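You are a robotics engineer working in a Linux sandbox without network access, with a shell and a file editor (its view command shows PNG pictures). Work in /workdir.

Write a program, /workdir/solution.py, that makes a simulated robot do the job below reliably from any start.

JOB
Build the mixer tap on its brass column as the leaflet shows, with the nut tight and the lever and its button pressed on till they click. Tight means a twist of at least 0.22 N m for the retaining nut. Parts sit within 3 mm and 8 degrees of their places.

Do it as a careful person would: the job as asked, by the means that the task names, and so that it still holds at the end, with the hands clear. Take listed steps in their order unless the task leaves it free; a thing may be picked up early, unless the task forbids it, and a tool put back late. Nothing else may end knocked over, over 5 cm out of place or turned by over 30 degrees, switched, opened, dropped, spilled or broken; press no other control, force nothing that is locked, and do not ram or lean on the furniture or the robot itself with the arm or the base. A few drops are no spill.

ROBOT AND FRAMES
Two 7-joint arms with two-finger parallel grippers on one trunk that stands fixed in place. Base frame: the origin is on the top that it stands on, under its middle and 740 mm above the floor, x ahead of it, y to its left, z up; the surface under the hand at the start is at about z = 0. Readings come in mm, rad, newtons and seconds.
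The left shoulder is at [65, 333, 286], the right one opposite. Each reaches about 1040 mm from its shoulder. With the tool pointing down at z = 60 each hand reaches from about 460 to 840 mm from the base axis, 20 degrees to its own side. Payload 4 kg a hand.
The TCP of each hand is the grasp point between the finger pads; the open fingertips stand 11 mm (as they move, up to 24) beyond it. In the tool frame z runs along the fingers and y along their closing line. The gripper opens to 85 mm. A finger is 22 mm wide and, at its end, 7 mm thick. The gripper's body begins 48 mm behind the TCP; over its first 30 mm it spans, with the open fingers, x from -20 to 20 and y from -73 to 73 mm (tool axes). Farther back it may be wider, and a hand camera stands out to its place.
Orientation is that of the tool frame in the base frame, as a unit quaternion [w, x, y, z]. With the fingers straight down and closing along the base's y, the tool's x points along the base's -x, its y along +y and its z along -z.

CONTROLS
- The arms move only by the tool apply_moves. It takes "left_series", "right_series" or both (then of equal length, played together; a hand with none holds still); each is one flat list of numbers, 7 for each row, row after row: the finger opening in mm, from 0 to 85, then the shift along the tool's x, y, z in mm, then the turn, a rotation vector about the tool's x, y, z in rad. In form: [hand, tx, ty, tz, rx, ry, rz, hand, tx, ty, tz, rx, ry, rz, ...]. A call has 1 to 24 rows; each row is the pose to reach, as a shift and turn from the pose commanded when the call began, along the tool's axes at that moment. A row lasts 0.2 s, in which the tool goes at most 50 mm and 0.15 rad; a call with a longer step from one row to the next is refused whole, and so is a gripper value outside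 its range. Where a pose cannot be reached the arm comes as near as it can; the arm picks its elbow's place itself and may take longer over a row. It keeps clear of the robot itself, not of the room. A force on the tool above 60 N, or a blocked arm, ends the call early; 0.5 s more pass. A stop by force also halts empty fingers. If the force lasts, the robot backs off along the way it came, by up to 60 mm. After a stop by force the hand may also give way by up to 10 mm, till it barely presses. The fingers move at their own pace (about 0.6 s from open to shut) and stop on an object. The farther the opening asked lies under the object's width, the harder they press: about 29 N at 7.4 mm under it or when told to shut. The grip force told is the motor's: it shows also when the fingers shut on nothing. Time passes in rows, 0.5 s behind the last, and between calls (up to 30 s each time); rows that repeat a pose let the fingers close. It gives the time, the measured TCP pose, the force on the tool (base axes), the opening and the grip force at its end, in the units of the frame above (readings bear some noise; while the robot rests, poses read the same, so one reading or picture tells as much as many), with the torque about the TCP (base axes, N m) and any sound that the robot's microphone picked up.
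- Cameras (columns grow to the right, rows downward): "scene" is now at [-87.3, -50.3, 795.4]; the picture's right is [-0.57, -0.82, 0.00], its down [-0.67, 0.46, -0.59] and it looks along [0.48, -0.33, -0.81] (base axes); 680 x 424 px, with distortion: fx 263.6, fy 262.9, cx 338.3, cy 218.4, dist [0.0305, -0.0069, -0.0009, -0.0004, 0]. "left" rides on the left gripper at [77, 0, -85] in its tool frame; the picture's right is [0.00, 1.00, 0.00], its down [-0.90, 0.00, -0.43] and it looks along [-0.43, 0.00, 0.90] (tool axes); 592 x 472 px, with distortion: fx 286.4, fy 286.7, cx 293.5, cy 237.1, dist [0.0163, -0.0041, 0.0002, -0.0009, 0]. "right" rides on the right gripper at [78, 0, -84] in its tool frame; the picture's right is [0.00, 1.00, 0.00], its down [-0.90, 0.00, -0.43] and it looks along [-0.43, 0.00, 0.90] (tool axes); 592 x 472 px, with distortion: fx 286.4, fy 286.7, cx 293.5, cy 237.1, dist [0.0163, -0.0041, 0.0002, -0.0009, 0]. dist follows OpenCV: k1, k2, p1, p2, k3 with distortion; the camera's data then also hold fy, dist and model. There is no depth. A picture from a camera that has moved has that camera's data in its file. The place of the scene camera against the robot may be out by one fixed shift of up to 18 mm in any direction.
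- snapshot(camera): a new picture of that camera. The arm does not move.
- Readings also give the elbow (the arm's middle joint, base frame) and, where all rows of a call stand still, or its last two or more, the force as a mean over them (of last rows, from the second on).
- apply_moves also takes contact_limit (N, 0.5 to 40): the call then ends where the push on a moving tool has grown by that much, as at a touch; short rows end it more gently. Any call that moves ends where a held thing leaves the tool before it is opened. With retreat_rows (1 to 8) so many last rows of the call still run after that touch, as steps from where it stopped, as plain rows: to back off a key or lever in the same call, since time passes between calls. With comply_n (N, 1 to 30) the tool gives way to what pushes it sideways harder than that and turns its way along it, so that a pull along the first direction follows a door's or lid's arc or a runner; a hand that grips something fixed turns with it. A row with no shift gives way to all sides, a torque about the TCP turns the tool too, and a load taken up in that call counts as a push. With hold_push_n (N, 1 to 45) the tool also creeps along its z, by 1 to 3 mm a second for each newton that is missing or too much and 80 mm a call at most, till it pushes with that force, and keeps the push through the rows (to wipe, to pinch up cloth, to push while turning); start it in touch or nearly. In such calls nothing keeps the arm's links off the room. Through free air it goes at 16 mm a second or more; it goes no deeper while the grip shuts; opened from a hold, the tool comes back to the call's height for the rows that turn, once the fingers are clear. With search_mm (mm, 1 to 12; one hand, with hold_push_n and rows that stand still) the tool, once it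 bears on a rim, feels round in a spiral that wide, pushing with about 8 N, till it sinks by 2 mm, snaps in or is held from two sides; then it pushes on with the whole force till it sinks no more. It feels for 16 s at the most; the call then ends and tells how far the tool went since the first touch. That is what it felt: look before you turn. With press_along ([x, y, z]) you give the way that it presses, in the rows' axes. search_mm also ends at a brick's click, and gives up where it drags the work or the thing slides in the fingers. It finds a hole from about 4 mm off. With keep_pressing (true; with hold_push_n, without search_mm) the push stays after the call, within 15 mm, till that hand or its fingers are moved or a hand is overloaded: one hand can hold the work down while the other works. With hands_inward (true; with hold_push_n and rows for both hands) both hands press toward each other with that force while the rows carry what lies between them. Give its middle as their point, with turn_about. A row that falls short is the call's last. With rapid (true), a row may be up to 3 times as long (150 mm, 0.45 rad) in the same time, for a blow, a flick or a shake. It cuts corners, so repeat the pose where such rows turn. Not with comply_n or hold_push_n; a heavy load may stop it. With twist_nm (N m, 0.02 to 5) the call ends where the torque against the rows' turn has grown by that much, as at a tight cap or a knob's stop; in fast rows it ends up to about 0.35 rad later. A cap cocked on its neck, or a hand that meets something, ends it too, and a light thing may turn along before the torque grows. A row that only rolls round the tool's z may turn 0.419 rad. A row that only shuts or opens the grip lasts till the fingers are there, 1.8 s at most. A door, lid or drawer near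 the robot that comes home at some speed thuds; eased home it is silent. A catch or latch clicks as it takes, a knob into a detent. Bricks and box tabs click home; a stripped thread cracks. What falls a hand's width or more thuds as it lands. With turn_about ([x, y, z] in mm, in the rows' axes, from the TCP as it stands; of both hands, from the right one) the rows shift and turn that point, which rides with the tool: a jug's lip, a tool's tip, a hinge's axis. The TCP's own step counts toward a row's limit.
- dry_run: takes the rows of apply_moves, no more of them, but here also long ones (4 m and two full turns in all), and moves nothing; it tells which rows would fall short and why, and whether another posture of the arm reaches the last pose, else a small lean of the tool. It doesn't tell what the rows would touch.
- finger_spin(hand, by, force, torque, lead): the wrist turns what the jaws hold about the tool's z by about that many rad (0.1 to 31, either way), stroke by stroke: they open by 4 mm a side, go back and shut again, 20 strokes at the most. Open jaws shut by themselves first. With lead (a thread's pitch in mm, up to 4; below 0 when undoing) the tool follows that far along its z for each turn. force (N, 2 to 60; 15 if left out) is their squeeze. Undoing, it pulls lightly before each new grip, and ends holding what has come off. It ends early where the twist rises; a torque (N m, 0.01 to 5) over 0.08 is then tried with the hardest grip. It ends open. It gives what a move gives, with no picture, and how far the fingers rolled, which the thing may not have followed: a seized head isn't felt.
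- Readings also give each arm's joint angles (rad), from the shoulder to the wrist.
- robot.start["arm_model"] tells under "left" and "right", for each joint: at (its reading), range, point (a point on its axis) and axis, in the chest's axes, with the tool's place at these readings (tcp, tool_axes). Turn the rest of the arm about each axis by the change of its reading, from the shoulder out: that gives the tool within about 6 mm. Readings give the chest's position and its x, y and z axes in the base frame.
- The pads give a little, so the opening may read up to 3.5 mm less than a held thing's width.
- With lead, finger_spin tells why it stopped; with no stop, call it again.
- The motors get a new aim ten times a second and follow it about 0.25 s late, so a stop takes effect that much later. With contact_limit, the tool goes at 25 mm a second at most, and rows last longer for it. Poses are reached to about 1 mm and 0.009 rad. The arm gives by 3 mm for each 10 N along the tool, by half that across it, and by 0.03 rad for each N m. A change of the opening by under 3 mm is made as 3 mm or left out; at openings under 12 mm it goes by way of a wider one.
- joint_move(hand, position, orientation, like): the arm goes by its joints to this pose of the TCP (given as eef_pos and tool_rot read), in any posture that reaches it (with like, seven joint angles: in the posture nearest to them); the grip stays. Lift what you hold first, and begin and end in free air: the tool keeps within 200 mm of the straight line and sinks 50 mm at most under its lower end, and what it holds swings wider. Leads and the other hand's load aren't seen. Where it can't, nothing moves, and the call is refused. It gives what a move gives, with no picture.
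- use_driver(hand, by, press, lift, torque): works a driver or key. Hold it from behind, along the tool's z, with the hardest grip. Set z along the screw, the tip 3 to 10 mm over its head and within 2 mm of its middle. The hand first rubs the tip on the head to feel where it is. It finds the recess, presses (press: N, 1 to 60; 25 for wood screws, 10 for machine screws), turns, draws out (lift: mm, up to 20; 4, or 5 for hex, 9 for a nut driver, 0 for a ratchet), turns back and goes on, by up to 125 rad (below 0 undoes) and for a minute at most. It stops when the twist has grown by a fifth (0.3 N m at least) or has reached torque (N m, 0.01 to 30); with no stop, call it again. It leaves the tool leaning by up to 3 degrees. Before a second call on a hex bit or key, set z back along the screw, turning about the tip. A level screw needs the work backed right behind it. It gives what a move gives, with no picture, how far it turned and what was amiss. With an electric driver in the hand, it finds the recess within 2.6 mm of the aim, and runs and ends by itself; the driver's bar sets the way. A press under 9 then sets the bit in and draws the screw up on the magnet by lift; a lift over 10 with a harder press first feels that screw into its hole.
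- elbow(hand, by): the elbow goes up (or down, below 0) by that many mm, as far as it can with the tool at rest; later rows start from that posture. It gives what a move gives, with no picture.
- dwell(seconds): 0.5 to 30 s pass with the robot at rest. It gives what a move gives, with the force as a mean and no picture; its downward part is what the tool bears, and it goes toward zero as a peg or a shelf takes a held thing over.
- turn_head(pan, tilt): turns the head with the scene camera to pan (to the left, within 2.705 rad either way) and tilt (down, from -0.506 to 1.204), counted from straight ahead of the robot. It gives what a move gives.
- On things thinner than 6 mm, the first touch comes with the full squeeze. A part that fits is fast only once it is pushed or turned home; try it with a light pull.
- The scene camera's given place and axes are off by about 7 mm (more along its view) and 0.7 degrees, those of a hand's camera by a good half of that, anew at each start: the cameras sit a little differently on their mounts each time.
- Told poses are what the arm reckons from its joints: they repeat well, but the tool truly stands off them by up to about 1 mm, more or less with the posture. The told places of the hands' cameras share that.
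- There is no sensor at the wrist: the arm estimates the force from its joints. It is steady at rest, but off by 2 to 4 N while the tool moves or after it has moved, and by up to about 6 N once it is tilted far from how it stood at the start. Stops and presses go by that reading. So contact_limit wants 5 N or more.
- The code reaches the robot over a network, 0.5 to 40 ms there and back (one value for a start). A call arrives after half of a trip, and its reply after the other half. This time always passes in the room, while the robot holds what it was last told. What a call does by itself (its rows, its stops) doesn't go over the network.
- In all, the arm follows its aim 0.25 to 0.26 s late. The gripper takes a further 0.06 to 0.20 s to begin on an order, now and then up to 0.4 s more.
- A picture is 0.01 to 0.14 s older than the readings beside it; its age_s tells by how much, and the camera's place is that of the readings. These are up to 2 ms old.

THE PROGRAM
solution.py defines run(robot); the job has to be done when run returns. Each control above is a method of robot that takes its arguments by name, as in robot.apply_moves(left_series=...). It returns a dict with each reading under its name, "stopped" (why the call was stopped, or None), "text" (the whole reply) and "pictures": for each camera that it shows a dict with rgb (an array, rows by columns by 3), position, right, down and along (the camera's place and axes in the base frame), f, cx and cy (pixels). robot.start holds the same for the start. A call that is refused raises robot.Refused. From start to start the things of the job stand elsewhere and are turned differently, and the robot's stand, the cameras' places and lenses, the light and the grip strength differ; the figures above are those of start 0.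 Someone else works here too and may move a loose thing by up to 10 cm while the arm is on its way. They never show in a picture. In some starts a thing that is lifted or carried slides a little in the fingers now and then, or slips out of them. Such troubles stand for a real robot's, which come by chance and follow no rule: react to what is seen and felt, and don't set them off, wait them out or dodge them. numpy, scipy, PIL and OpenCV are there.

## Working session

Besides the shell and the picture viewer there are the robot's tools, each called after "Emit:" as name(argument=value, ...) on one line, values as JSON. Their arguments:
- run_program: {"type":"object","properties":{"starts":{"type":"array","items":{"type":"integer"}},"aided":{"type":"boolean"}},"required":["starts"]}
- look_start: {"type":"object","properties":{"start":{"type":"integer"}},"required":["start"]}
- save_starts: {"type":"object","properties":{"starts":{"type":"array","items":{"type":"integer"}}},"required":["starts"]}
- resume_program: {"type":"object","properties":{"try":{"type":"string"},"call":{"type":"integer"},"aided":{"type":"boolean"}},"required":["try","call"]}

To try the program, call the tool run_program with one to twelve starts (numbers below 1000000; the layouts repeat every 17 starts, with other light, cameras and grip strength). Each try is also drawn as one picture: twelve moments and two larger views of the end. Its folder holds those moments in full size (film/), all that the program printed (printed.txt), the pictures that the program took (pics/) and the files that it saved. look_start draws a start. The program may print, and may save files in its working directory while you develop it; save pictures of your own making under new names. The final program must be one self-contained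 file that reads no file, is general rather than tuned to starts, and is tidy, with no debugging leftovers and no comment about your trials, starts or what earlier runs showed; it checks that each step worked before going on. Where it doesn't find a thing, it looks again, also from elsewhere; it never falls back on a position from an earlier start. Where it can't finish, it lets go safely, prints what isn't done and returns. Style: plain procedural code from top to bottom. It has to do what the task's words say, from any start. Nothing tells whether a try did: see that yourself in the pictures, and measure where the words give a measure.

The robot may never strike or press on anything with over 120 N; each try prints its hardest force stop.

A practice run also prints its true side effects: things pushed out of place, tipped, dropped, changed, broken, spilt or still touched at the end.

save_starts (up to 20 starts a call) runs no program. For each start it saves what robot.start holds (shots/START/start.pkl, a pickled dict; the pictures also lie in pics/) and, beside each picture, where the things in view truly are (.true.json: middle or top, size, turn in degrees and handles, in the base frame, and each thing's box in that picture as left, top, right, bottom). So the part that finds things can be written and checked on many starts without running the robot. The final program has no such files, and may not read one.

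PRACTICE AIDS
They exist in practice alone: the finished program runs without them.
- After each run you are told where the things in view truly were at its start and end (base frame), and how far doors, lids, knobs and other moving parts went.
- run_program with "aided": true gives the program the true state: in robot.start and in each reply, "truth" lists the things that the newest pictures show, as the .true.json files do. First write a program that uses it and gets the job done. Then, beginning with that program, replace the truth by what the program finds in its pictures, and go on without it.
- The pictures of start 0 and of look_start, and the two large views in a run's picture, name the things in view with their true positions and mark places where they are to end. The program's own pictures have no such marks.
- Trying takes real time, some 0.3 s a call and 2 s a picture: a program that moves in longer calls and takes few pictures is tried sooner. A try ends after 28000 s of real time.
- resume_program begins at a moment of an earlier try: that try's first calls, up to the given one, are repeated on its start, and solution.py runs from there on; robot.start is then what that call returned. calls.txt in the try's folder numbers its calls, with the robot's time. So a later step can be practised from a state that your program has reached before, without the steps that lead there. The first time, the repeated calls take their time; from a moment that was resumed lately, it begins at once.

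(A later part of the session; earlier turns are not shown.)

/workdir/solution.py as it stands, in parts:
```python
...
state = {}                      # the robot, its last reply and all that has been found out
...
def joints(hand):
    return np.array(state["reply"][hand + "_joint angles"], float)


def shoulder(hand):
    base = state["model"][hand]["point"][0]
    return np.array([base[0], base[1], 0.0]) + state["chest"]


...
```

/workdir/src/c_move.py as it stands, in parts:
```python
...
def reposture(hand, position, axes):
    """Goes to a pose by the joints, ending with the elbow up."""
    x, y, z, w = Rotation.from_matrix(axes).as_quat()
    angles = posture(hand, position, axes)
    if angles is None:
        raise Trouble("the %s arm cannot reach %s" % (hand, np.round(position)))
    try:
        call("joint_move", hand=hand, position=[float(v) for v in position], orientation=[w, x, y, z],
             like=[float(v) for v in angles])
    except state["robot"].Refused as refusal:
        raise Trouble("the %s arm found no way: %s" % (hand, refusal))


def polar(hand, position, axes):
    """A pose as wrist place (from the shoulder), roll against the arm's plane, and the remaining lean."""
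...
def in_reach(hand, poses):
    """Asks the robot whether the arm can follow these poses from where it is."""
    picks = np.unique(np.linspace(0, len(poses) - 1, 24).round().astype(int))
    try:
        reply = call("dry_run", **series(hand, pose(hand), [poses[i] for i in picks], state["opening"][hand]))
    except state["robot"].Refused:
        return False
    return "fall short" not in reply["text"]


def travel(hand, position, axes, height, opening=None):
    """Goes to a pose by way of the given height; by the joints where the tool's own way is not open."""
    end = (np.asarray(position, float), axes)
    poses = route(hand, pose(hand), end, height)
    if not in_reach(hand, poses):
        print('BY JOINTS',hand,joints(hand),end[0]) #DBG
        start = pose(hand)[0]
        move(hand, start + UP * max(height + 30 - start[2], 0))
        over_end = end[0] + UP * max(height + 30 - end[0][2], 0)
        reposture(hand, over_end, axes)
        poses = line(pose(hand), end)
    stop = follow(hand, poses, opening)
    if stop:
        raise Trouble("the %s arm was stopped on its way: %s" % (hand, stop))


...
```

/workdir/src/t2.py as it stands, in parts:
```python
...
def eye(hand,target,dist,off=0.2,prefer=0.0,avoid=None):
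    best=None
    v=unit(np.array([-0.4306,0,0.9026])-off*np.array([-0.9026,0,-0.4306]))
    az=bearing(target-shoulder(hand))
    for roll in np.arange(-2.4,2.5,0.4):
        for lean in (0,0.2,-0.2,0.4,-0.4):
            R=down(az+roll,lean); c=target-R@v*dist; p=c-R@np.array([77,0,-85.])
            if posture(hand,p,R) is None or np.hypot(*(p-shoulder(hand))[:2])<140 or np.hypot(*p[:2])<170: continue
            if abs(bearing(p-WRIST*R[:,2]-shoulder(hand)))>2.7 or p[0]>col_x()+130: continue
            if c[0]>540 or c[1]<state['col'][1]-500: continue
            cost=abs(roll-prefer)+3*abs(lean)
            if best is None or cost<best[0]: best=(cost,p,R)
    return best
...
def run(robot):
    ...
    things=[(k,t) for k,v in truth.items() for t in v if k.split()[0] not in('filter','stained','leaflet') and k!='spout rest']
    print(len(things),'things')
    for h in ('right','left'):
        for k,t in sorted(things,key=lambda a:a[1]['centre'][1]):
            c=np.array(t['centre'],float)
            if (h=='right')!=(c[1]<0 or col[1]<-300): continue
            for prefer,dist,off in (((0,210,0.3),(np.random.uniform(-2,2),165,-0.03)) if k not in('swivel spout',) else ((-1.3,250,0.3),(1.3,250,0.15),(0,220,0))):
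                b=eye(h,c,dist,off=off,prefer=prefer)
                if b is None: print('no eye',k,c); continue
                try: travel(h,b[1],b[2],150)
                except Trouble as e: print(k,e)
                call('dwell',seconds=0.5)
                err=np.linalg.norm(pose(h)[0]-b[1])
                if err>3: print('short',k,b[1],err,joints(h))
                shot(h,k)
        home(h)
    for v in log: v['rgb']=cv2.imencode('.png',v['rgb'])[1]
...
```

Emit:
run_program(starts=[17,18,19,20,21,22,23,24], aided=true)

```text
start 17: the program ran to its end; ended at 171 s after 147 calls; force stops 0; side effects: none; picture: runs/008_start17/film.png
truly, at the start (base frame, mm): foot ring middle [283.0, -115.0, 6.0], turned 139.0 degrees; glide ring middle [156.0, -399.0, 4.0], turned -130.0 degrees; swivel spout middle [353.0, -198.0, 25.0], turned 74.0 degrees; glide ring middle [253.0, -441.0, 4.0], turned -71.0 degrees; mixer cartridge middle [532.0, -773.0, 35.0], turned 7.0 degrees; limiter ring middle [493.0, -99.0, 5.0], turned 160.0 degrees; cover dome middle [291.0, -747.0, 22.0], turned -31.0 degrees; retaining nut middle [324.0, -610.0, 15.0], turned 25.0 degrees; tap lever middle [282.0, -306.0, 17.0], turned -179.0 degrees; cover button middle [385.0, -538.0, 8.0], turned 96.0 degrees; spout rest middle [382.0, -153.0, 23.0], turned 4.0 degrees; filter cartridge middle [285.0, 185.0, 48.0], turned 25.0 degrees
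truly, at the end (base frame, mm): foot ring middle [283.0, -115.0, 6.0], turned 139.0 degrees; glide ring middle [156.0, -399.0, 4.0], turned -130.0 degrees; swivel spout middle [353.0, -198.0, 25.0], turned 74.0 degrees; glide ring middle [253.0, -441.0, 4.0], turned -71.0 degrees; mixer cartridge middle [532.0, -773.0, 35.0], turned 7.0 degrees; limiter ring middle [493.0, -99.0, 5.0], turned 160.0 degrees; cover dome middle [291.0, -747.0, 22.0], turned -31.0 degrees; retaining nut middle [277.0, -527.0, 15.0], turned 25.0 degrees; tap lever middle [282.0, -306.0, 17.0], turned -179.0 degrees; cover button middle [385.0, -538.0, 8.0], turned 96.0 degrees; filter housing middle [395.0, 447.0, 93.0], turned -90.0 degrees; stained cartridge middle [395.0, 447.0, 82.0], turned -10.0 degrees; filter cartridge middle [355.0, 255.0, 48.0], turned 50.0 degrees; filter housing middle [395.0, 542.0, 93.0], turned -90.0 degrees; filter cartridge middle [255.0, 275.0, 48.0], turned 0.0 degrees; filter cartridge middle [285.0, 185.0, 48.0], turned 25.0 degrees
col [ 402.5 -402.5   20. ] 2.312924385070801
BY JOINTS right [-0.73  0.11  0.6   1.72 -0.06  1.34 -1.8 ] [ 360.1 -329.9  330. ]
BY JOINTS left [ 0.78  0.58  0.09  0.8  -0.05  1.76  2.44] [360.1 330.1 330. ]
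10 things

start 18: the program ran to its end; ended at 230 s after 174 calls; force stops 0; side effects: none; picture: runs/008_start18/film.png
truly, at the start (base frame, mm): foot ring middle [173.0, 206.0, 6.0], turned -77.0 degrees; glide ring middle [183.0, 355.0, 4.0], turned 84.0 degrees; swivel spout middle [163.0, 144.0, 28.0], turned 63.0 degrees; glide ring middle [374.0, -121.0, 4.0], turned -27.0 degrees; mixer cartridge middle [255.0, -192.0, 35.0], turned 142.0 degrees; limiter ring middle [-25.0, 363.0, 5.0], turned -24.0 degrees; cover dome middle [137.0, 20.0, 22.0], turned -13.0 degrees; retaining nut middle [258.0, 2.0, 15.0], turned 153.0 degrees; tap lever middle [215.0, -97.0, 17.0], turned -110.0 degrees; cover button middle [393.0, 4.0, 8.0], turned 38.0 degrees; leaflet middle [562.0, 103.0, 133.0], turned -92.0 degrees; spout rest middle [345.0, 388.0, 23.0], turned 0.0 degrees
truly, at the end (base frame, mm): foot ring middle [173.0, 206.0, 6.0], turned -77.0 degrees; glide ring middle [183.0, 355.0, 4.0], turned 84.0 degrees; swivel spout middle [163.0, 144.0, 28.0], turned 63.0 degrees; glide ring middle [374.0, -121.0, 4.0], turned -27.0 degrees; mixer cartridge middle [255.0, -192.0, 35.0], turned 142.0 degrees; limiter ring middle [-25.0, 363.0, 5.0], turned -24.0 degrees; cover dome middle [137.0, 20.0, 22.0], turned -13.0 degrees; retaining nut middle [258.0, 2.0, 15.0], turned 153.0 degrees; tap lever middle [215.0, -97.0, 17.0], turned -110.0 degrees; cover button middle [393.0, 4.0, 8.0], turned 38.0 degrees; spout rest middle [345.0, 388.0, 23.0], turned 0.0 degrees; leaflet middle [562.0, 103.0, 133.0], turned -92.0 degrees
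col [335.  107.5  20. ] 2.3896446228027344
BY JOINTS right [ 0.57  0.27 -0.18  1.56  0.05  1.31  2.38] [ 360.2 -329.9  330. ]
BY JOINTS left [-0.43  0.08 -0.71  1.59  0.05  1.49  2.85] [360.2 330.1 330. ]
BY JOINTS right [ 0.45  0.86 -1.14  1.39  0.77  1.38  1.56] [335.  107.5 135. ]
10 things
no eye cover dome [137.  20.  22.]
no eye limiter ring [-25. 363.   5.]
BY JOINTS left [-1.26  0.48  0.93  2.44 -0.25  0.77 -2.36] [360.2 330.1 330. ]

start 19: the program ran to its end; ended at 222 s after 181 calls; force stops 0; side effects: none; picture: runs/008_start19/film.png
truly, at the start (base frame, mm): foot ring middle [175.0, -144.0, 6.0], turned 112.0 degrees; glide ring middle [150.0, 23.0, 4.0], turned -18.0 degrees; swivel spout middle [308.0, 196.0, 28.0], turned 128.0 degrees; mixer cartridge middle [263.0, -313.0, 35.0], turned -83.0 degrees; limiter ring middle [472.0, 109.0, 5.0], turned 159.0 degrees; cover dome middle [429.0, -305.0, 22.0], turned -177.0 degrees; retaining nut middle [342.0, -320.0, 15.0], turned 29.0 degrees; tap lever middle [451.0, -425.0, 17.0], turned -47.0 degrees; cover button middle [248.0, -480.0, 8.0], turned -28.0 degrees; leaflet middle [624.0, -113.0, 133.0], turned -90.0 degrees; spout rest middle [315.0, 172.0, 23.0], turned 3.0 degrees
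truly, at the end (base frame, mm): foot ring middle [175.0, -144.0, 6.0], turned 112.0 degrees; glide ring middle [150.0, 23.0, 4.0], turned -18.0 degrees; swivel spout middle [308.0, 196.0, 28.0], turned 128.0 degrees; glide ring middle [145.0, -432.0, 4.0], turned -92.0 degrees; mixer cartridge middle [263.0, -313.0, 35.0], turned -83.0 degrees; limiter ring middle [472.0, 109.0, 5.0], turned 159.0 degrees; cover dome middle [429.0, -305.0, 22.0], turned -177.0 degrees; retaining nut middle [342.0, -320.0, 15.0], turned 29.0 degrees; tap lever middle [451.0, -425.0, 17.0], turned -47.0 degrees; cover button middle [170.0, -482.0, 8.0], turned -26.0 degrees; filter cartridge middle [285.0, 435.0, 48.0], turned 25.0 degrees; filter cartridge middle [355.0, 505.0, 48.0], turned 50.0 degrees; filter cartridge middle [255.0, 525.0, 48.0], turned 0.0 degrees; spout rest middle [315.0, 172.0, 23.0], turned 3.0 degrees; leaflet middle [624.0, -113.0, 133.0], turned -90.0 degrees; filter housing middle [395.0, 697.0, 93.0], turned -90.0 degrees
col [ 377.5 -155.    20. ] 2.4282655715942383
BY JOINTS left [ 0.61  0.84 -0.27  0.63  0.2   1.68  2.37] [360.  330.1 330. ]
BY JOINTS left [ 0.09 -0.02  0.09  1.8   0.    1.36  0.  ] [ 377.5 -155.   200. ]
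10 things

start 20: the program ran to its end; ended at 165 s after 140 calls; force stops 0; side effects: none; picture: runs/008_start20/film.png
truly, at the start (base frame, mm): foot ring middle [265.0, -87.0, 6.0], turned 16.0 degrees; glide ring middle [157.0, -336.0, 4.0], turned -108.0 degrees; swivel spout middle [426.0, -245.0, 32.0], turned -160.0 degrees; glide ring middle [226.0, -769.0, 4.0], turned -4.0 degrees; mixer cartridge middle [321.0, -630.0, 35.0], turned -37.0 degrees; limiter ring middle [262.0, -179.0, 5.0], turned 146.0 degrees; cover dome middle [213.0, -473.0, 22.0], turned -154.0 degrees; retaining nut middle [110.0, -738.0, 15.0], turned -173.0 degrees; tap lever middle [427.0, -729.0, 17.0], turned 42.0 degrees; spout rest middle [410.0, -219.0, 23.0], turned -15.0 degrees; leaflet middle [624.0, -486.0, 133.0], turned -91.0 degrees; filter cartridge middle [355.0, 155.0, 48.0], turned 50.0 degrees; filter cartridge middle [285.0, 85.0, 48.0], turned 25.0 degrees; filter cartridge middle [255.0, 175.0, 48.0], turned 0.0 degrees
truly, at the end (base frame, mm): foot ring middle [265.0, -87.0, 6.0], turned 16.0 degrees; glide ring middle [157.0, -336.0, 4.0], turned -108.0 degrees; swivel spout middle [426.0, -245.0, 32.0], turned -160.0 degrees; glide ring middle [226.0, -769.0, 4.0], turned -4.0 degrees; mixer cartridge middle [321.0, -630.0, 35.0], turned -37.0 degrees; limiter ring middle [262.0, -179.0, 5.0], turned 146.0 degrees; cover dome middle [213.0, -473.0, 22.0], turned -154.0 degrees; retaining nut middle [110.0, -738.0, 15.0], turned -173.0 degrees; tap lever middle [427.0, -729.0, 17.0], turned 42.0 degrees; cover button middle [174.0, -548.0, 8.0], turned -16.0 degrees; filter housing middle [395.0, 347.0, 93.0],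 turned -90.0 degrees; filter housing middle [395.0, 442.0, 93.0], turned -90.0 degrees; stained cartridge middle [395.0, 347.0, 82.0], turned -10.0 degrees; stained cartridge middle [395.0, 442.0, 82.0], turned -10.0 degrees; filter housing middle [395.0, 537.0, 93.0], turned -90.0 degrees; filter base middle [395.0, 415.0, 85.0], turned -90.0 degrees
col [ 382.5 -482.5   20. ] 2.9424712657928467
BY JOINTS left [ 0.61  0.85 -0.27  0.64  0.2   1.67  2.37] [360.1 329.9 330. ]
no survey right [ 354.9  -902.5   333.11]
10 things
no eye glide ring [ 157. -336.    4.]

start 21: the program ran to its end; ended at 207 s after 177 calls; force stops 0; side effects: none; picture: runs/008_start21/film.png
truly, at the start (base frame, mm): foot ring middle [224.0, -218.0, 6.0], turned 0.0 degrees; glide ring middle [203.0, 57.0, 4.0], turned 95.0 degrees; swivel spout middle [331.0, 266.0, 36.0], turned -109.0 degrees; glide ring middle [506.0, -309.0, 4.0], turned -163.0 degrees; mixer cartridge middle [205.0, -80.0, 35.0], turned 62.0 degrees; limiter ring middle [163.0, 129.0, 5.0], turned -20.0 degrees; cover dome middle [311.0, -169.0, 22.0], turned 91.0 degrees; retaining nut middle [269.0, -332.0, 15.0], turned 142.0 degrees; tap lever middle [447.0, -195.0, 17.0], turned 2.0 degrees; cover button middle [373.0, -264.0, 8.0], turned -27.0 degrees; spout rest middle [400.0, 224.0, 23.0], turned -4.0 degrees; leaflet middle [611.0, -11.0, 133.0], turned -87.0 degrees
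truly, at the end (base frame, mm): foot ring middle [224.0, -218.0, 6.0], turned 0.0 degrees; glide ring middle [203.0, 57.0, 4.0], turned 95.0 degrees; swivel spout middle [331.0, 266.0, 36.0], turned -109.0 degrees; glide ring middle [506.0, -309.0, 4.0], turned -163.0 degrees; mixer cartridge middle [205.0, -80.0, 35.0], turned 62.0 degrees; limiter ring middle [163.0, 129.0, 5.0], turned -20.0 degrees; cover dome middle [311.0, -169.0, 22.0], turned 91.0 degrees; retaining nut middle [269.0, -332.0, 15.0], turned 142.0 degrees; tap lever middle [447.0, -195.0, 17.0], turned 2.0 degrees; cover button middle [373.0, -264.0, 8.0], turned -27.0 degrees; spout rest middle [400.0, 224.0, 23.0], turned -4.0 degrees; filter cartridge middle [285.0, 535.0, 48.0], turned 25.0 degrees; filter cartridge middle [355.0, 605.0, 48.0], turned 50.0 degrees; filter cartridge middle [255.0, 625.0, 48.0], turned 0.0 degrees
col [385.  -47.5  20. ] 2.636540412902832
BY JOINTS left [ 0.41  0.2  -0.32  1.49  0.06  1.46  2.42] [359.9 330.2 330. ]
BY JOINTS right [-0.05  1.03 -1.64  1.7   1.03  1.56  1.48] [385.  -47.5 135. ]
10 things

start 22: the program ran to its end; ended at 167 s after 145 calls; force stops 0; side effects: none; picture: runs/008_start22/film.png
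truly, at the start (base frame, mm): foot ring middle [218.0, -336.0, 6.0], turned 83.0 degrees; glide ring middle [371.0, -286.0, 4.0], turned -101.0 degrees; swivel spout middle [410.0, 0.0, 28.0], turned 65.0 degrees; glide ring middle [277.0, -631.0, 4.0], turned -133.0 degrees; mixer cartridge middle [370.0, -653.0, 35.0], turned 37.0 degrees; limiter ring middle [142.0, -203.0, 5.0], turned -24.0 degrees; cover dome middle [267.0, -444.0, 22.0], turned -18.0 degrees; retaining nut middle [327.0, -795.0, 15.0], turned -130.0 degrees; tap lever middle [262.0, -543.0, 17.0], turned -100.0 degrees; cover button middle [421.0, -548.0, 8.0], turned -85.0 degrees; spout rest middle [425.0, -119.0, 23.0], turned -6.0 degrees; filter cartridge middle [285.0, 135.0, 48.0], turned 25.0 degrees; filter cartridge middle [355.0, 205.0, 48.0], turned 50.0 degrees
truly, at the end (base frame, mm): foot ring middle [218.0, -336.0, 6.0], turned 83.0 degrees; glide ring middle [371.0, -286.0, 4.0], turned -101.0 degrees; swivel spout middle [410.0, 0.0, 28.0], turned 65.0 degrees; glide ring middle [277.0, -631.0, 4.0], turned -133.0 degrees; mixer cartridge middle [370.0, -653.0, 35.0], turned 37.0 degrees; limiter ring middle [142.0, -203.0, 5.0], turned -24.0 degrees; cover dome middle [267.0, -444.0, 22.0], turned -18.0 degrees; retaining nut middle [280.0, -727.0, 15.0], turned -130.0 degrees; tap lever middle [262.0, -543.0, 17.0], turned -100.0 degrees; cover button middle [421.0, -548.0, 8.0], turned -85.0 degrees; filter housing middle [395.0, 397.0, 93.0], turned -90.0 degrees; stained cartridge middle [395.0, 397.0, 82.0], turned -10.0 degrees; filter housing middle [395.0, 492.0, 93.0], turned -90.0 degrees; stained cartridge middle [395.0, 492.0, 82.0], turned -10.0 degrees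; filter cartridge middle [355.0, 205.0, 48.0], turned 50.0 degrees; filter cartridge middle [255.0, 225.0, 48.0], turned 0.0 degrees
col [ 392.5 -457.5   20. ] 2.2414560317993164
BY JOINTS right [-0.99  0.09  0.31  1.67 -0.03  1.38 -1.84] [ 360.  -330.2  330. ]
BY JOINTS left [ 0.73  0.53  0.06  0.91 -0.03  1.7   2.45] [360.  329.8 330. ]
no survey right [ 354.9  -877.5   333.11]
10 things
BY JOINTS right [-1.85 -0.39 -1.33  1.77 -0.38  1.48  0.57] [ 304.66 -756.11  137.53]

start 23: the program ran to its end; ended at 222 s after 172 calls; force stops 0; side effects: none; picture: runs/008_start23/film.png
truly, at the start (base frame, mm): foot ring middle [298.0, 232.0, 6.0], turned -6.0 degrees; glide ring middle [23.0, 167.0, 4.0], turned 68.0 degrees; swivel spout middle [218.0, 446.0, 29.0], turned 125.0 degrees; glide ring middle [439.0, -122.0, 4.0], turned 8.0 degrees; mixer cartridge middle [261.0, 150.0, 35.0], turned 81.0 degrees; cover dome middle [108.0, -34.0, 22.0], turned -108.0 degrees; retaining nut middle [341.0, -205.0, 15.0], turned 106.0 degrees; tap lever middle [168.0, -236.0, 17.0], turned -100.0 degrees; cover button middle [313.0, -60.0, 8.0], turned -159.0 degrees; spout rest middle [395.0, 337.0, 23.0], turned 0.0 degrees; leaflet middle [578.0, 173.0, 133.0], turned -87.0 degrees; filter cartridge middle [285.0, 635.0, 48.0], turned 25.0 degrees; filter cartridge middle [355.0, 705.0, 48.0], turned 50.0 degrees; filter cartridge middle [255.0, 725.0, 48.0], turned 0.0 degrees
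truly, at the end (base frame, mm): foot ring middle [298.0, 232.0, 6.0], turned -6.0 degrees; glide ring middle [23.0, 167.0, 4.0], turned 68.0 degrees; swivel spout middle [218.0, 446.0, 29.0], turned 125.0 degrees; glide ring middle [439.0, -122.0, 4.0], turned 8.0 degrees; mixer cartridge middle [261.0, 150.0, 35.0], turned 81.0 degrees; limiter ring middle [134.0, 415.0, 5.0], turned -94.0 degrees; cover dome middle [108.0, -34.0, 22.0], turned -108.0 degrees; retaining nut middle [341.0, -205.0, 15.0], turned 106.0 degrees; tap lever middle [168.0, -236.0, 17.0], turned -100.0 degrees; cover button middle [313.0, -60.0, 8.0], turned -159.0 degrees; spout rest middle [395.0, 337.0, 23.0], turned 0.0 degrees; leaflet middle [578.0, 173.0, 133.0], turned -87.0 degrees; filter cartridge middle [285.0, 635.0, 48.0], turned 25.0 degrees
col [382.5  65.   20. ] 2.999912738800049
BY JOINTS left [ 0.13  0.21  0.54  1.58 -0.11  1.38 -2.73] [359.9 330.  330. ]
10 things
BY JOINTS right [ 1.06  0.54  0.33  2.09 -0.33  0.56 -1.68] [148.73 -88.83 133.17]
no eye cover dome [108. -34.  22.]
no eye glide ring [ 23. 167.   4.]
BY JOINTS left [ 0.71  0.4   0.41  2.45 -0.46  0.35  2.1 ] [202.79 358.48 100.39]
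no eye limiter ring [134. 415.   5.]

start 24: the program ran to its end; ended at 210 s after 175 calls; force stops 0; side effects: none; picture: runs/008_start24/film.png
truly, at the start (base frame, mm): foot ring middle [228.0, 183.0, 6.0], turned -109.0 degrees; glide ring middle [206.0, 65.0, 4.0], turned 84.0 degrees; swivel spout middle [240.0, 280.0, 28.0], turned 86.0 degrees; glide ring middle [229.0, -123.0, 4.0], turned -126.0 degrees; mixer cartridge middle [129.0, 56.0, 35.0], turned -99.0 degrees; limiter ring middle [237.0, 404.0, 5.0], turned -110.0 degrees; cover dome middle [355.0, -82.0, 22.0], turned -103.0 degrees; retaining nut middle [301.0, -366.0, 15.0], turned 119.0 degrees; tap lever middle [437.0, -124.0, 17.0], turned -171.0 degrees; cover button middle [60.0, -176.0, 8.0], turned -66.0 degrees; leaflet middle [558.0, 177.0, 133.0], turned -86.0 degrees; spout rest middle [395.0, 338.0, 23.0], turned 0.0 degrees
truly, at the end (base frame, mm): foot ring middle [228.0, 183.0, 6.0], turned -109.0 degrees; glide ring middle [206.0, 65.0, 4.0], turned 84.0 degrees; swivel spout middle [240.0, 280.0, 28.0], turned 86.0 degrees; glide ring middle [229.0, -123.0, 4.0], turned -126.0 degrees; mixer cartridge middle [129.0, 56.0, 35.0], turned -99.0 degrees; limiter ring middle [237.0, 404.0, 5.0], turned -110.0 degrees; cover dome middle [355.0, -82.0, 22.0], turned -103.0 degrees; retaining nut middle [301.0, -366.0, 15.0], turned 119.0 degrees; tap lever middle [437.0, -124.0, 17.0], turned -171.0 degrees; cover button middle [60.0, -176.0, 8.0], turned -66.0 degrees; spout rest middle [395.0, 338.0, 23.0], turned 0.0 degrees; leaflet middle [558.0, 177.0, 133.0], turned -86.0 degrees; filter cartridge middle [285.0, 635.0, 48.0], turned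 25.0 degrees
col [382.5  62.5  20. ] 2.999692916870117
BY JOINTS left [ 0.39 -0.02 -0.1   1.64 -0.    1.52  2.65] [359.9 329.9 330. ]
BY JOINTS right [ 0.28  0.9  -1.26  1.43  0.86  1.42  1.6 ] [382.5  62.5 135. ]
10 things
no eye mixer cartridge [129.  56.  35.]
```

```bash
cd /workdir; python3 - <<'EOF'
s=open('src/c_move.py').read()
s=s.replace("""    except state["robot"].Refused:
        return False
""","""    except state["robot"].Refused as refusal:
        print('REFUSED',str(refusal)[:100]) #DBG
        return False
    if "fall short" in reply["text"]: print(reply['text'][:140]) #DBG
""").replace("        print('BY JOINTS',hand,joints(hand),end[0]) #DBG\n","")
open('src/c_move.py','w').write(s)
s=open('src/t2.py').read()
s=s.replace("np.hypot(*(p-shoulder(hand))[:2])<140 or np.hypot(*p[:2])<170","np.hypot(*(p-shoulder(hand))[:2])<110 or np.hypot(*p[:2])<130").replace("if b is None: print('no eye',k,c); continue","if b is None: continue").replace("for lean in (0,0.2,-0.2,0.4,-0.4)","for lean in (0,0.2,-0.2,0.4,-0.4,0.55)")
open('src/t2.py','w').write(s)
EOF
cat src/[a-s]_*.py src/t2.py > solution.py
```

```text
(no output)
```

Emit:
run_program(starts=[25,26,27,28,29,30,31,32,33], aided=true)

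```text
start 25: the program ran to its end; ended at 161 s after 147 calls; force stops 0; side effects: none; picture: runs/009_start25/film.png
truly, at the start (base frame, mm): foot ring middle [233.0, -24.0, 6.0], turned 83.0 degrees; glide ring middle [222.0, -267.0, 4.0], turned 75.0 degrees; swivel spout middle [471.0, -146.0, 36.0], turned 104.0 degrees; glide ring middle [278.0, -747.0, 4.0], turned -131.0 degrees; mixer cartridge middle [406.0, -698.0, 35.0], turned 65.0 degrees; limiter ring middle [226.0, -105.0, 5.0], turned 65.0 degrees; cover dome middle [379.0, -618.0, 22.0], turned -73.0 degrees; retaining nut middle [262.0, -591.0, 15.0], turned -61.0 degrees; tap lever middle [223.0, -428.0, 17.0], turned -2.0 degrees; cover button middle [162.0, -711.0, 8.0], turned 74.0 degrees; spout rest middle [421.0, -138.0, 23.0], turned 14.0 degrees; filter cartridge middle [355.0, 205.0, 48.0], turned 50.0 degrees; filter cartridge middle [285.0, 135.0, 48.0], turned 25.0 degrees
truly, at the end (base frame, mm): foot ring middle [233.0, -24.0, 6.0], turned 83.0 degrees; glide ring middle [222.0, -267.0, 4.0], turned 75.0 degrees; swivel spout middle [471.0, -146.0, 36.0], turned 104.0 degrees; glide ring middle [278.0, -747.0, 4.0], turned -131.0 degrees; mixer cartridge middle [406.0, -698.0, 35.0], turned 65.0 degrees; limiter ring middle [226.0, -105.0, 5.0], turned 65.0 degrees; cover dome middle [379.0, -618.0, 22.0], turned -73.0 degrees; retaining nut middle [262.0, -591.0, 15.0], turned -61.0 degrees; tap lever middle [223.0, -428.0, 17.0], turned -2.0 degrees; cover button middle [162.0, -711.0, 8.0], turned 74.0 degrees; filter housing middle [395.0, 397.0, 93.0], turned -90.0 degrees; stained cartridge middle [395.0, 397.0, 82.0], turned -10.0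 degrees; filter housing middle [395.0, 492.0, 93.0], turned -90.0 degrees; stained cartridge middle [395.0, 492.0, 82.0], turned -10.0 degrees; filter cartridge middle [355.0, 205.0, 48.0], turned 50.0 degrees; filter cartridge middle [255.0, 225.0, 48.0], turned 0.0 degrees
col [ 392.5 -427.5   20. ] 2.303189516067505
right hand would fall short: row 23, 24 (row 23: joint 6, 7 at its end (1 is at the shoulder); short by 7.0 mm and 1.815 rad; another postur
left hand would fall short: row 23, 24 (row 23: joint 6, 7 at its end (1 is at the shoulder); short by 4.0 mm and 1.85 rad; another posture 
10 things

start 26: the program ran to its end; ended at 173 s after 144 calls; force stops 0; side effects: none; picture: runs/009_start26/film.png
truly, at the start (base frame, mm): foot ring middle [211.0, -261.0, 6.0], turned -144.0 degrees; glide ring middle [222.0, -537.0, 4.0], turned 21.0 degrees; swivel spout middle [447.0, -168.0, 28.0], turned -149.0 degrees; glide ring middle [376.0, -824.0, 4.0], turned -58.0 degrees; mixer cartridge middle [134.0, -834.0, 35.0], turned -145.0 degrees; limiter ring middle [466.0, -405.0, 5.0], turned 113.0 degrees; cover dome middle [379.0, -938.0, 22.0], turned 25.0 degrees; retaining nut middle [181.0, -739.0, 15.0], turned -9.0 degrees; tap lever middle [426.0, -743.0, 17.0], turned -94.0 degrees; cover button middle [479.0, -636.0, 8.0], turned -105.0 degrees; filter cartridge middle [355.0, 105.0, 48.0], turned 50.0 degrees; filter cartridge middle [285.0, 35.0, 48.0], turned 25.0 degrees; spout rest middle [386.0, -239.0, 23.0], turned 4.0 degrees; filter housing middle [395.0, 297.0, 93.0], turned -90.0 degrees; leaflet middle [612.0, -520.0, 133.0], turned -87.0 degrees; filter cartridge middle [255.0, 125.0, 48.0], turned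 0.0 degrees
truly, at the end (base frame, mm): foot ring middle [211.0, -261.0, 6.0], turned -144.0 degrees; glide ring middle [222.0, -537.0, 4.0], turned 21.0 degrees; swivel spout middle [447.0, -168.0, 28.0], turned -149.0 degrees; mixer cartridge middle [134.0, -834.0, 35.0], turned -145.0 degrees; limiter ring middle [466.0, -405.0, 5.0], turned 113.0 degrees; retaining nut middle [181.0, -739.0, 15.0], turned -9.0 degrees; tap lever middle [426.0, -743.0, 17.0], turned -94.0 degrees; cover button middle [479.0, -636.0, 8.0], turned -105.0 degrees; filter housing middle [395.0, 297.0, 93.0], turned -90.0 degrees; filter housing middle [395.0, 392.0, 93.0], turned -90.0 degrees; stained cartridge middle [395.0, 297.0, 82.0], turned -10.0 degrees; stained cartridge middle [395.0, 392.0, 82.0], turned -10.0 degrees; filter housing middle [395.0, 487.0, 93.0], turned -90.0 degrees; stained cartridge middle [395.0, 487.0, 82.0], turned -10.0 degrees; filter base middle [395.0, 365.0, 85.0], turned -90.0 degrees; spout rest middle [386.0, -239.0, 23.0], turned 4.0 degrees
col [ 387.5 -537.5   20. ] 2.997206211090088
right hand would fall short: row 23, 24 (row 23: joint 6, 7 at its end (1 is at the shoulder); short by 4.0 mm and 1.833 rad; another postur
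left hand would fall short: row 23, 24 (row 23: joint 6, 7 at its end (1 is at the shoulder); short by 4.0 mm and 1.85 rad; another posture 
no survey right [ 354.9  -957.5   333.11]
10 things

start 27: the program ran to its end; ended at 166 s after 147 calls; force stops 0; side effects: none; picture: runs/009_start27/film.png
truly, at the start (base frame, mm): foot ring middle [210.0, -388.0, 6.0], turned -130.0 degrees; glide ring middle [157.0, -184.0, 4.0], turned -52.0 degrees; swivel spout middle [400.0, -157.0, 28.0], turned 88.0 degrees; glide ring middle [159.0, -485.0, 4.0], turned 27.0 degrees; mixer cartridge middle [472.0, -503.0, 35.0], turned 106.0 degrees; limiter ring middle [196.0, -100.0, 5.0], turned 160.0 degrees; cover dome middle [336.0, -617.0, 22.0], turned 172.0 degrees; retaining nut middle [194.0, -729.0, 15.0], turned 97.0 degrees; tap lever middle [162.0, -565.0, 17.0], turned -88.0 degrees; cover button middle [346.0, -548.0, 8.0], turned 175.0 degrees; spout rest middle [411.0, -152.0, 23.0], turned -8.0 degrees; leaflet middle [627.0, -368.0, 133.0], turned -88.0 degrees; filter cartridge middle [285.0, 185.0, 48.0], turned 25.0 degrees; filter cartridge middle [355.0, 255.0, 48.0], turned 50.0 degrees
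truly, at the end (base frame, mm): foot ring middle [210.0, -388.0, 6.0], turned -130.0 degrees; glide ring middle [157.0, -184.0, 4.0], turned -52.0 degrees; swivel spout middle [400.0, -157.0, 28.0], turned 88.0 degrees; glide ring middle [159.0, -485.0, 4.0], turned 27.0 degrees; mixer cartridge middle [472.0, -503.0, 35.0], turned 106.0 degrees; limiter ring middle [196.0, -100.0, 5.0], turned 160.0 degrees; cover dome middle [336.0, -617.0, 22.0], turned 172.0 degrees; retaining nut middle [194.0, -729.0, 15.0], turned 97.0 degrees; tap lever middle [162.0, -565.0, 17.0], turned -88.0 degrees; cover button middle [346.0, -548.0, 8.0], turned 175.0 degrees; filter housing middle [395.0, 447.0, 93.0], turned -90.0 degrees; stained cartridge middle [395.0, 447.0, 82.0], turned -10.0 degrees; filter cartridge middle [355.0, 255.0, 48.0], turned 50.0 degrees; filter housing middle [395.0, 542.0, 93.0], turned -90.0 degrees; filter cartridge middle [255.0, 275.0, 48.0], turned 0.0 degrees; filter cartridge middle [285.0, 185.0, 48.0], turned 25.0 degrees
col [ 380. -405.   20.] 2.308353900909424
left hand would fall short: row 23, 24 (row 23: joint 6, 7 at its end (1 is at the shoulder); short by 4.0 mm and 1.85 rad; another posture 
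10 things

start 28: the program ran to its end; ended at 212 s after 181 calls; force stops 0; side effects: none; picture: runs/009_start28/film.png
truly, at the start (base frame, mm): foot ring middle [40.0, 201.0, 6.0], turned 50.0 degrees; glide ring middle [223.0, 342.0, 4.0], turned -113.0 degrees; swivel spout middle [256.0, 472.0, 28.0], turned 119.0 degrees; glide ring middle [106.0, 5.0, 4.0], turned 67.0 degrees; mixer cartridge middle [284.0, 222.0, 35.0], turned 72.0 degrees; limiter ring middle [167.0, 423.0, 5.0], turned 58.0 degrees; cover dome middle [298.0, -397.0, 22.0], turned -87.0 degrees; retaining nut middle [275.0, 13.0, 15.0], turned 58.0 degrees; tap lever middle [401.0, -132.0, 17.0], turned 151.0 degrees; cover button middle [309.0, -195.0, 8.0], turned 25.0 degrees; leaflet middle [599.0, 145.0, 133.0], turned -86.0 degrees; spout rest middle [395.0, 337.0, 23.0], turned 0.0 degrees
truly, at the end (base frame, mm): foot ring middle [40.0, 201.0, 6.0], turned 50.0 degrees; glide ring middle [223.0, 342.0, 4.0], turned -113.0 degrees; swivel spout middle [256.0, 472.0, 28.0], turned 119.0 degrees; glide ring middle [106.0, 5.0, 4.0], turned 67.0 degrees; mixer cartridge middle [284.0, 222.0, 35.0], turned 72.0 degrees; limiter ring middle [167.0, 423.0, 5.0], turned 58.0 degrees; cover dome middle [298.0, -397.0, 22.0], turned -87.0 degrees; retaining nut middle [275.0, 13.0, 15.0], turned 58.0 degrees; tap lever middle [401.0, -132.0, 17.0], turned 151.0 degrees; cover button middle [309.0, -195.0, 8.0], turned 25.0 degrees; spout rest middle [395.0, 337.0, 23.0], turned 0.0 degrees; leaflet middle [599.0, 145.0, 133.0], turned -86.0 degrees; filter cartridge middle [285.0, 635.0, 48.0], turned 25.0 degrees
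col [385.  70.  20.] 2.9932267665863037
left hand would fall short: row 23, 24 (row 23: joint 6, 7 at its end (1 is at the shoulder); short by 2.0 mm and 1.85 rad; another posture 
10 things

start 29: the program ran to its end; ended at 214 s after 181 calls; force stops 0; side effects: none; picture: runs/009_start29/film.png
truly, at the start (base frame, mm): foot ring middle [256.0, 257.0, 6.0], turned -141.0 degrees; glide ring middle [215.0, 409.0, 4.0], turned 38.0 degrees; swivel spout middle [237.0, 32.0, 28.0], turned -51.0 degrees; glide ring middle [176.0, -172.0, 4.0], turned 1.0 degrees; mixer cartridge middle [422.0, -273.0, 35.0], turned -109.0 degrees; limiter ring middle [146.0, 199.0, 5.0], turned 63.0 degrees; cover dome middle [378.0, -183.0, 22.0], turned 155.0 degrees; retaining nut middle [309.0, -475.0, 15.0], turned -6.0 degrees; tap lever middle [315.0, -301.0, 17.0], turned 29.0 degrees; cover button middle [142.0, -256.0, 8.0], turned -163.0 degrees; spout rest middle [395.0, 237.0, 23.0], turned 0.0 degrees; leaflet middle [608.0, -65.0, 133.0], turned -88.0 degrees
truly, at the end (base frame, mm): foot ring middle [256.0, 257.0, 6.0], turned -141.0 degrees; glide ring middle [215.0, 409.0, 4.0], turned 38.0 degrees; swivel spout middle [237.0, 32.0, 28.0], turned -51.0 degrees; glide ring middle [176.0, -172.0, 4.0], turned 1.0 degrees; mixer cartridge middle [422.0, -273.0, 35.0], turned -109.0 degrees; limiter ring middle [146.0, 199.0, 5.0], turned 63.0 degrees; cover dome middle [426.0, -208.0, 22.0], turned 156.0 degrees; retaining nut middle [309.0, -475.0, 15.0], turned -6.0 degrees; tap lever middle [315.0, -301.0, 17.0], turned 29.0 degrees; cover button middle [142.0, -256.0, 8.0], turned -163.0 degrees; spout rest middle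 [395.0, 237.0, 23.0], turned 0.0 degrees; filter cartridge middle [285.0, 535.0, 48.0], turned 25.0 degrees; filter cartridge middle [355.0, 605.0, 48.0], turned 50.0 degrees; filter cartridge middle [255.0, 625.0, 48.0], turned 0.0 degrees; leaflet middle [608.0, -65.0, 133.0], turned -88.0 degrees
col [385.  -37.5  20. ] 2.9989073276519775
left hand would fall short: row 23, 24 (row 23: joint 6, 7 at its end (1 is at the shoulder); short by 4.0 mm and 1.833 rad; another posture
right hand would fall short: row 23, 24 (row 23: joint 6, 7 at its end (1 is at the shoulder); short by 2.0 mm and 1.309 rad; another postur
10 things
right hand would fall short: row 22, 23, 24 (row 22: joint 6, 7 at its end (1 is at the shoulder); short by 7.0 mm and 2.042 rad; another po

start 30: the program ran to its end; ended at 170 s after 147 calls; force stops 0; side effects: none; picture: runs/009_start30/film.png
truly, at the start (base frame, mm): foot ring middle [239.0, -397.0, 6.0], turned -170.0 degrees; glide ring middle [280.0, 29.0, 4.0], turned 129.0 degrees; swivel spout middle [235.0, -156.0, 28.0], turned -87.0 degrees; glide ring middle [265.0, -487.0, 4.0], turned -180.0 degrees; mixer cartridge middle [309.0, -303.0, 35.0], turned -43.0 degrees; limiter ring middle [240.0, -269.0, 5.0], turned 11.0 degrees; cover dome middle [449.0, -644.0, 22.0], turned 122.0 degrees; retaining nut middle [180.0, -614.0, 15.0], turned -126.0 degrees; tap lever middle [481.0, -417.0, 17.0], turned -3.0 degrees; cover button middle [275.0, -585.0, 8.0], turned 53.0 degrees; spout rest middle [395.0, -163.0, 23.0], turned 0.0 degrees; leaflet middle [628.0, -430.0, 133.0], turned -89.0 degrees; filter cartridge middle [285.0, 135.0, 48.0], turned 25.0 degrees; filter cartridge middle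 [355.0, 205.0, 48.0], turned 50.0 degrees
truly, at the end (base frame, mm): foot ring middle [239.0, -397.0, 6.0], turned -170.0 degrees; glide ring middle [280.0, 29.0, 4.0], turned 129.0 degrees; swivel spout middle [235.0, -156.0, 28.0], turned -87.0 degrees; glide ring middle [265.0, -487.0, 4.0], turned -180.0 degrees; mixer cartridge middle [309.0, -303.0, 35.0], turned -43.0 degrees; limiter ring middle [240.0, -269.0, 5.0], turned 11.0 degrees; cover dome middle [449.0, -644.0, 22.0], turned 122.0 degrees; retaining nut middle [180.0, -614.0, 15.0], turned -126.0 degrees; tap lever middle [481.0, -417.0, 17.0], turned -3.0 degrees; cover button middle [275.0, -585.0, 8.0], turned 53.0 degrees; filter housing middle [395.0, 397.0, 93.0], turned -90.0 degrees; stained cartridge middle [395.0, 397.0, 82.0], turned -10.0 degrees; filter housing middle [395.0, 492.0, 93.0], turned -90.0 degrees; stained cartridge middle [395.0, 492.0, 82.0], turned -10.0 degrees; filter cartridge middle [355.0, 205.0, 48.0], turned 50.0 degrees; filter cartridge middle [255.0, 225.0, 48.0], turned 0.0 degrees
col [ 377.5 -432.5   20. ] 2.999018669128418
right hand would fall short: row 23, 24 (row 23: joint 6, 7 at its end (1 is at the shoulder); short by 4.0 mm and 1.833 rad; another postur
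left hand would fall short: row 23, 24 (row 23: joint 6, 7 at its end (1 is at the shoulder); short by 4.0 mm and 1.85 rad; another posture 
10 things

start 31: the program ran to its end; ended at 168 s after 147 calls; force stops 0; side effects: none; picture: runs/009_start31/film.png
truly, at the start (base frame, mm): foot ring middle [154.0, -558.0, 6.0], turned -124.0 degrees; glide ring middle [161.0, -251.0, 4.0], turned 88.0 degrees; swivel spout middle [330.0, -172.0, 32.0], turned 32.0 degrees; mixer cartridge middle [321.0, -427.0, 35.0], turned 99.0 degrees; limiter ring middle [236.0, -524.0, 5.0], turned -4.0 degrees; cover dome middle [189.0, -732.0, 22.0], turned 156.0 degrees; retaining nut middle [304.0, -776.0, 15.0], turned 7.0 degrees; tap lever middle [445.0, -780.0, 17.0], turned 3.0 degrees; cover button middle [300.0, -695.0, 8.0], turned 60.0 degrees; filter cartridge middle [355.0, 105.0, 48.0], turned 50.0 degrees; filter cartridge middle [285.0, 35.0, 48.0], turned 25.0 degrees; filter cartridge middle [255.0, 125.0, 48.0], turned 0.0 degrees; spout rest middle [377.0, -276.0, 23.0], turned -27.0 degrees
truly, at the end (base frame, mm): foot ring middle [154.0, -558.0, 6.0], turned -124.0 degrees; glide ring middle [161.0, -251.0, 4.0], turned 88.0 degrees; swivel spout middle [330.0, -172.0, 32.0], turned 32.0 degrees; mixer cartridge middle [321.0, -427.0, 35.0], turned 99.0 degrees; limiter ring middle [236.0, -524.0, 5.0], turned -4.0 degrees; cover dome middle [189.0, -732.0, 22.0], turned 156.0 degrees; retaining nut middle [304.0, -776.0, 15.0], turned 7.0 degrees; tap lever middle [445.0, -780.0, 17.0], turned 3.0 degrees; cover button middle [300.0, -695.0, 8.0], turned 60.0 degrees; filter housing middle [395.0, 297.0, 93.0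], turned -90.0 degrees; filter housing middle [395.0, 392.0, 93.0], turned -90.0 degrees; stained cartridge middle [395.0, 297.0, 82.0], turned -10.0 degrees; stained cartridge middle [395.0, 392.0, 82.0], turned -10.0 degrees; filter base middle [395.0, 365.0, 85.0], turned -90.0 degrees; spout rest middle [377.0, -276.0, 23.0], turned -27.0 degrees; filter cartridge middle [355.0, 105.0, 48.0], turned 50.0 degrees
col [ 417.5 -525.    20. ] 2.141819715499878
right hand would fall short: row 23, 24 (row 23: the arm would meet the other arm; short by 6.0 mm and 1.902 rad; another posture of the arm
left hand would fall short: row 23, 24 (row 23: joint 6, 7 at its end (1 is at the shoulder); short by 5.0 mm and 1.833 rad; another posture
no survey right [ 354.9  -945.    333.11]
10 things

start 32: the program ran to its end; ended at 180 s after 149 calls; force stops 0; side effects: none; picture: runs/009_start32/film.png
truly, at the start (base frame, mm): foot ring middle [214.0, -435.0, 6.0], turned -168.0 degrees; glide ring middle [140.0, -175.0, 4.0], turned -19.0 degrees; swivel spout middle [358.0, 13.0, 28.0], turned -1.0 degrees; glide ring middle [222.0, -593.0, 4.0], turned 35.0 degrees; mixer cartridge middle [221.0, -704.0, 35.0], turned 121.0 degrees; limiter ring middle [263.0, -221.0, 5.0], turned -86.0 degrees; cover dome middle [419.0, -604.0, 22.0], turned 12.0 degrees; retaining nut middle [336.0, -548.0, 15.0], turned 160.0 degrees; tap lever middle [287.0, -334.0, 17.0], turned 106.0 degrees; cover button middle [319.0, -801.0, 8.0], turned 44.0 degrees; spout rest middle [417.0, -100.0, 23.0], turned 10.0 degrees; filter cartridge middle [285.0, 185.0, 48.0], turned 25.0 degrees; filter cartridge middle [355.0, 255.0, 48.0], turned 50.0 degrees
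truly, at the end (base frame, mm): foot ring middle [214.0, -435.0, 6.0], turned -168.0 degrees; glide ring middle [140.0, -175.0, 4.0], turned -19.0 degrees; swivel spout middle [358.0, 13.0, 28.0], turned -1.0 degrees; glide ring middle [222.0, -593.0, 4.0], turned 35.0 degrees; mixer cartridge middle [221.0, -704.0, 35.0], turned 121.0 degrees; limiter ring middle [263.0, -221.0, 5.0], turned -86.0 degrees; cover dome middle [419.0, -604.0, 22.0], turned 12.0 degrees; retaining nut middle [336.0, -548.0, 15.0], turned 160.0 degrees; tap lever middle [287.0, -334.0, 17.0], turned 106.0 degrees; filter housing middle [395.0, 447.0, 93.0], turned -90.0 degrees; stained cartridge middle [395.0, 447.0, 82.0], turned -10.0 degrees; filter cartridge middle [355.0, 255.0, 48.0], turned 50.0 degrees; filter housing middle [395.0, 542.0, 93.0], turned -90.0 degrees; filter cartridge middle [255.0, 275.0, 48.0], turned 0.0 degrees; filter cartridge middle [285.0, 185.0, 48.0], turned 25.0 degrees; stained cartridge middle [395.0, 542.0, 82.0], turned -10.0 degrees
col [ 415.  -392.5   20. ] 1.6882193088531494
right hand would fall short: row 23, 24 (row 23: joint 6, 7 at its end (1 is at the shoulder); short by 7.0 mm and 1.815 rad; another postur
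left hand would fall short: row 23, 24 (row 23: joint 6, 7 at its end (1 is at the shoulder); short by 4.0 mm and 1.85 rad; another posture 
10 things

start 33: the program ran to its end; ended at 210 s after 178 calls; force stops 0; side effects: none; picture: runs/009_start33/film.png
truly, at the start (base frame, mm): foot ring middle [192.0, 22.0, 6.0], turned -68.0 degrees; glide ring middle [283.0, 143.0, 4.0], turned 138.0 degrees; swivel spout middle [271.0, 356.0, 28.0], turned 36.0 degrees; glide ring middle [209.0, -134.0, 4.0], turned -163.0 degrees; mixer cartridge middle [183.0, -416.0, 35.0], turned -22.0 degrees; limiter ring middle [109.0, 224.0, 5.0], turned 101.0 degrees; cover dome middle [181.0, -255.0, 22.0], turned 172.0 degrees; retaining nut middle [359.0, -276.0, 15.0], turned 85.0 degrees; tap lever middle [409.0, -389.0, 17.0], turned -128.0 degrees; cover button middle [291.0, -171.0, 8.0], turned -61.0 degrees; leaflet middle [623.0, -39.0, 133.0], turned -90.0 degrees; spout rest middle [395.0, 237.0, 23.0], turned 0.0 degrees
truly, at the end (base frame, mm): foot ring middle [192.0, 22.0, 6.0], turned -68.0 degrees; glide ring middle [283.0, 143.0, 4.0], turned 138.0 degrees; swivel spout middle [271.0, 356.0, 28.0], turned 36.0 degrees; glide ring middle [209.0, -134.0, 4.0], turned -163.0 degrees; mixer cartridge middle [183.0, -416.0, 35.0], turned -22.0 degrees; limiter ring middle [109.0, 224.0, 5.0], turned 101.0 degrees; cover dome middle [181.0, -255.0, 22.0], turned 172.0 degrees; retaining nut middle [359.0, -276.0, 15.0], turned 85.0 degrees; tap lever middle [409.0, -389.0, 17.0], turned -128.0 degrees; cover button middle [291.0, -171.0, 8.0], turned -61.0 degrees; spout rest middle [395.0, 237.0, 23.0], turned 0.0 degrees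; filter cartridge middle [285.0, 535.0, 48.0], turned 25.0 degrees; filter cartridge middle [355.0, 605.0, 48.0], turned 50.0 degrees; filter cartridge middle [255.0, 625.0, 48.0], turned 0.0 degrees
col [390.  -52.5  20. ] 2.27895450592041
right hand would fall short: row 23, 24 (row 23: joint 6, 7 at its end (1 is at the shoulder); short by 3.0 mm and 1.833 rad; another postur
left hand would fall short: row 23, 24 (row 23: joint 6, 7 at its end (1 is at the shoulder); short by 4.0 mm and 1.85 rad; another posture 
10 things
```

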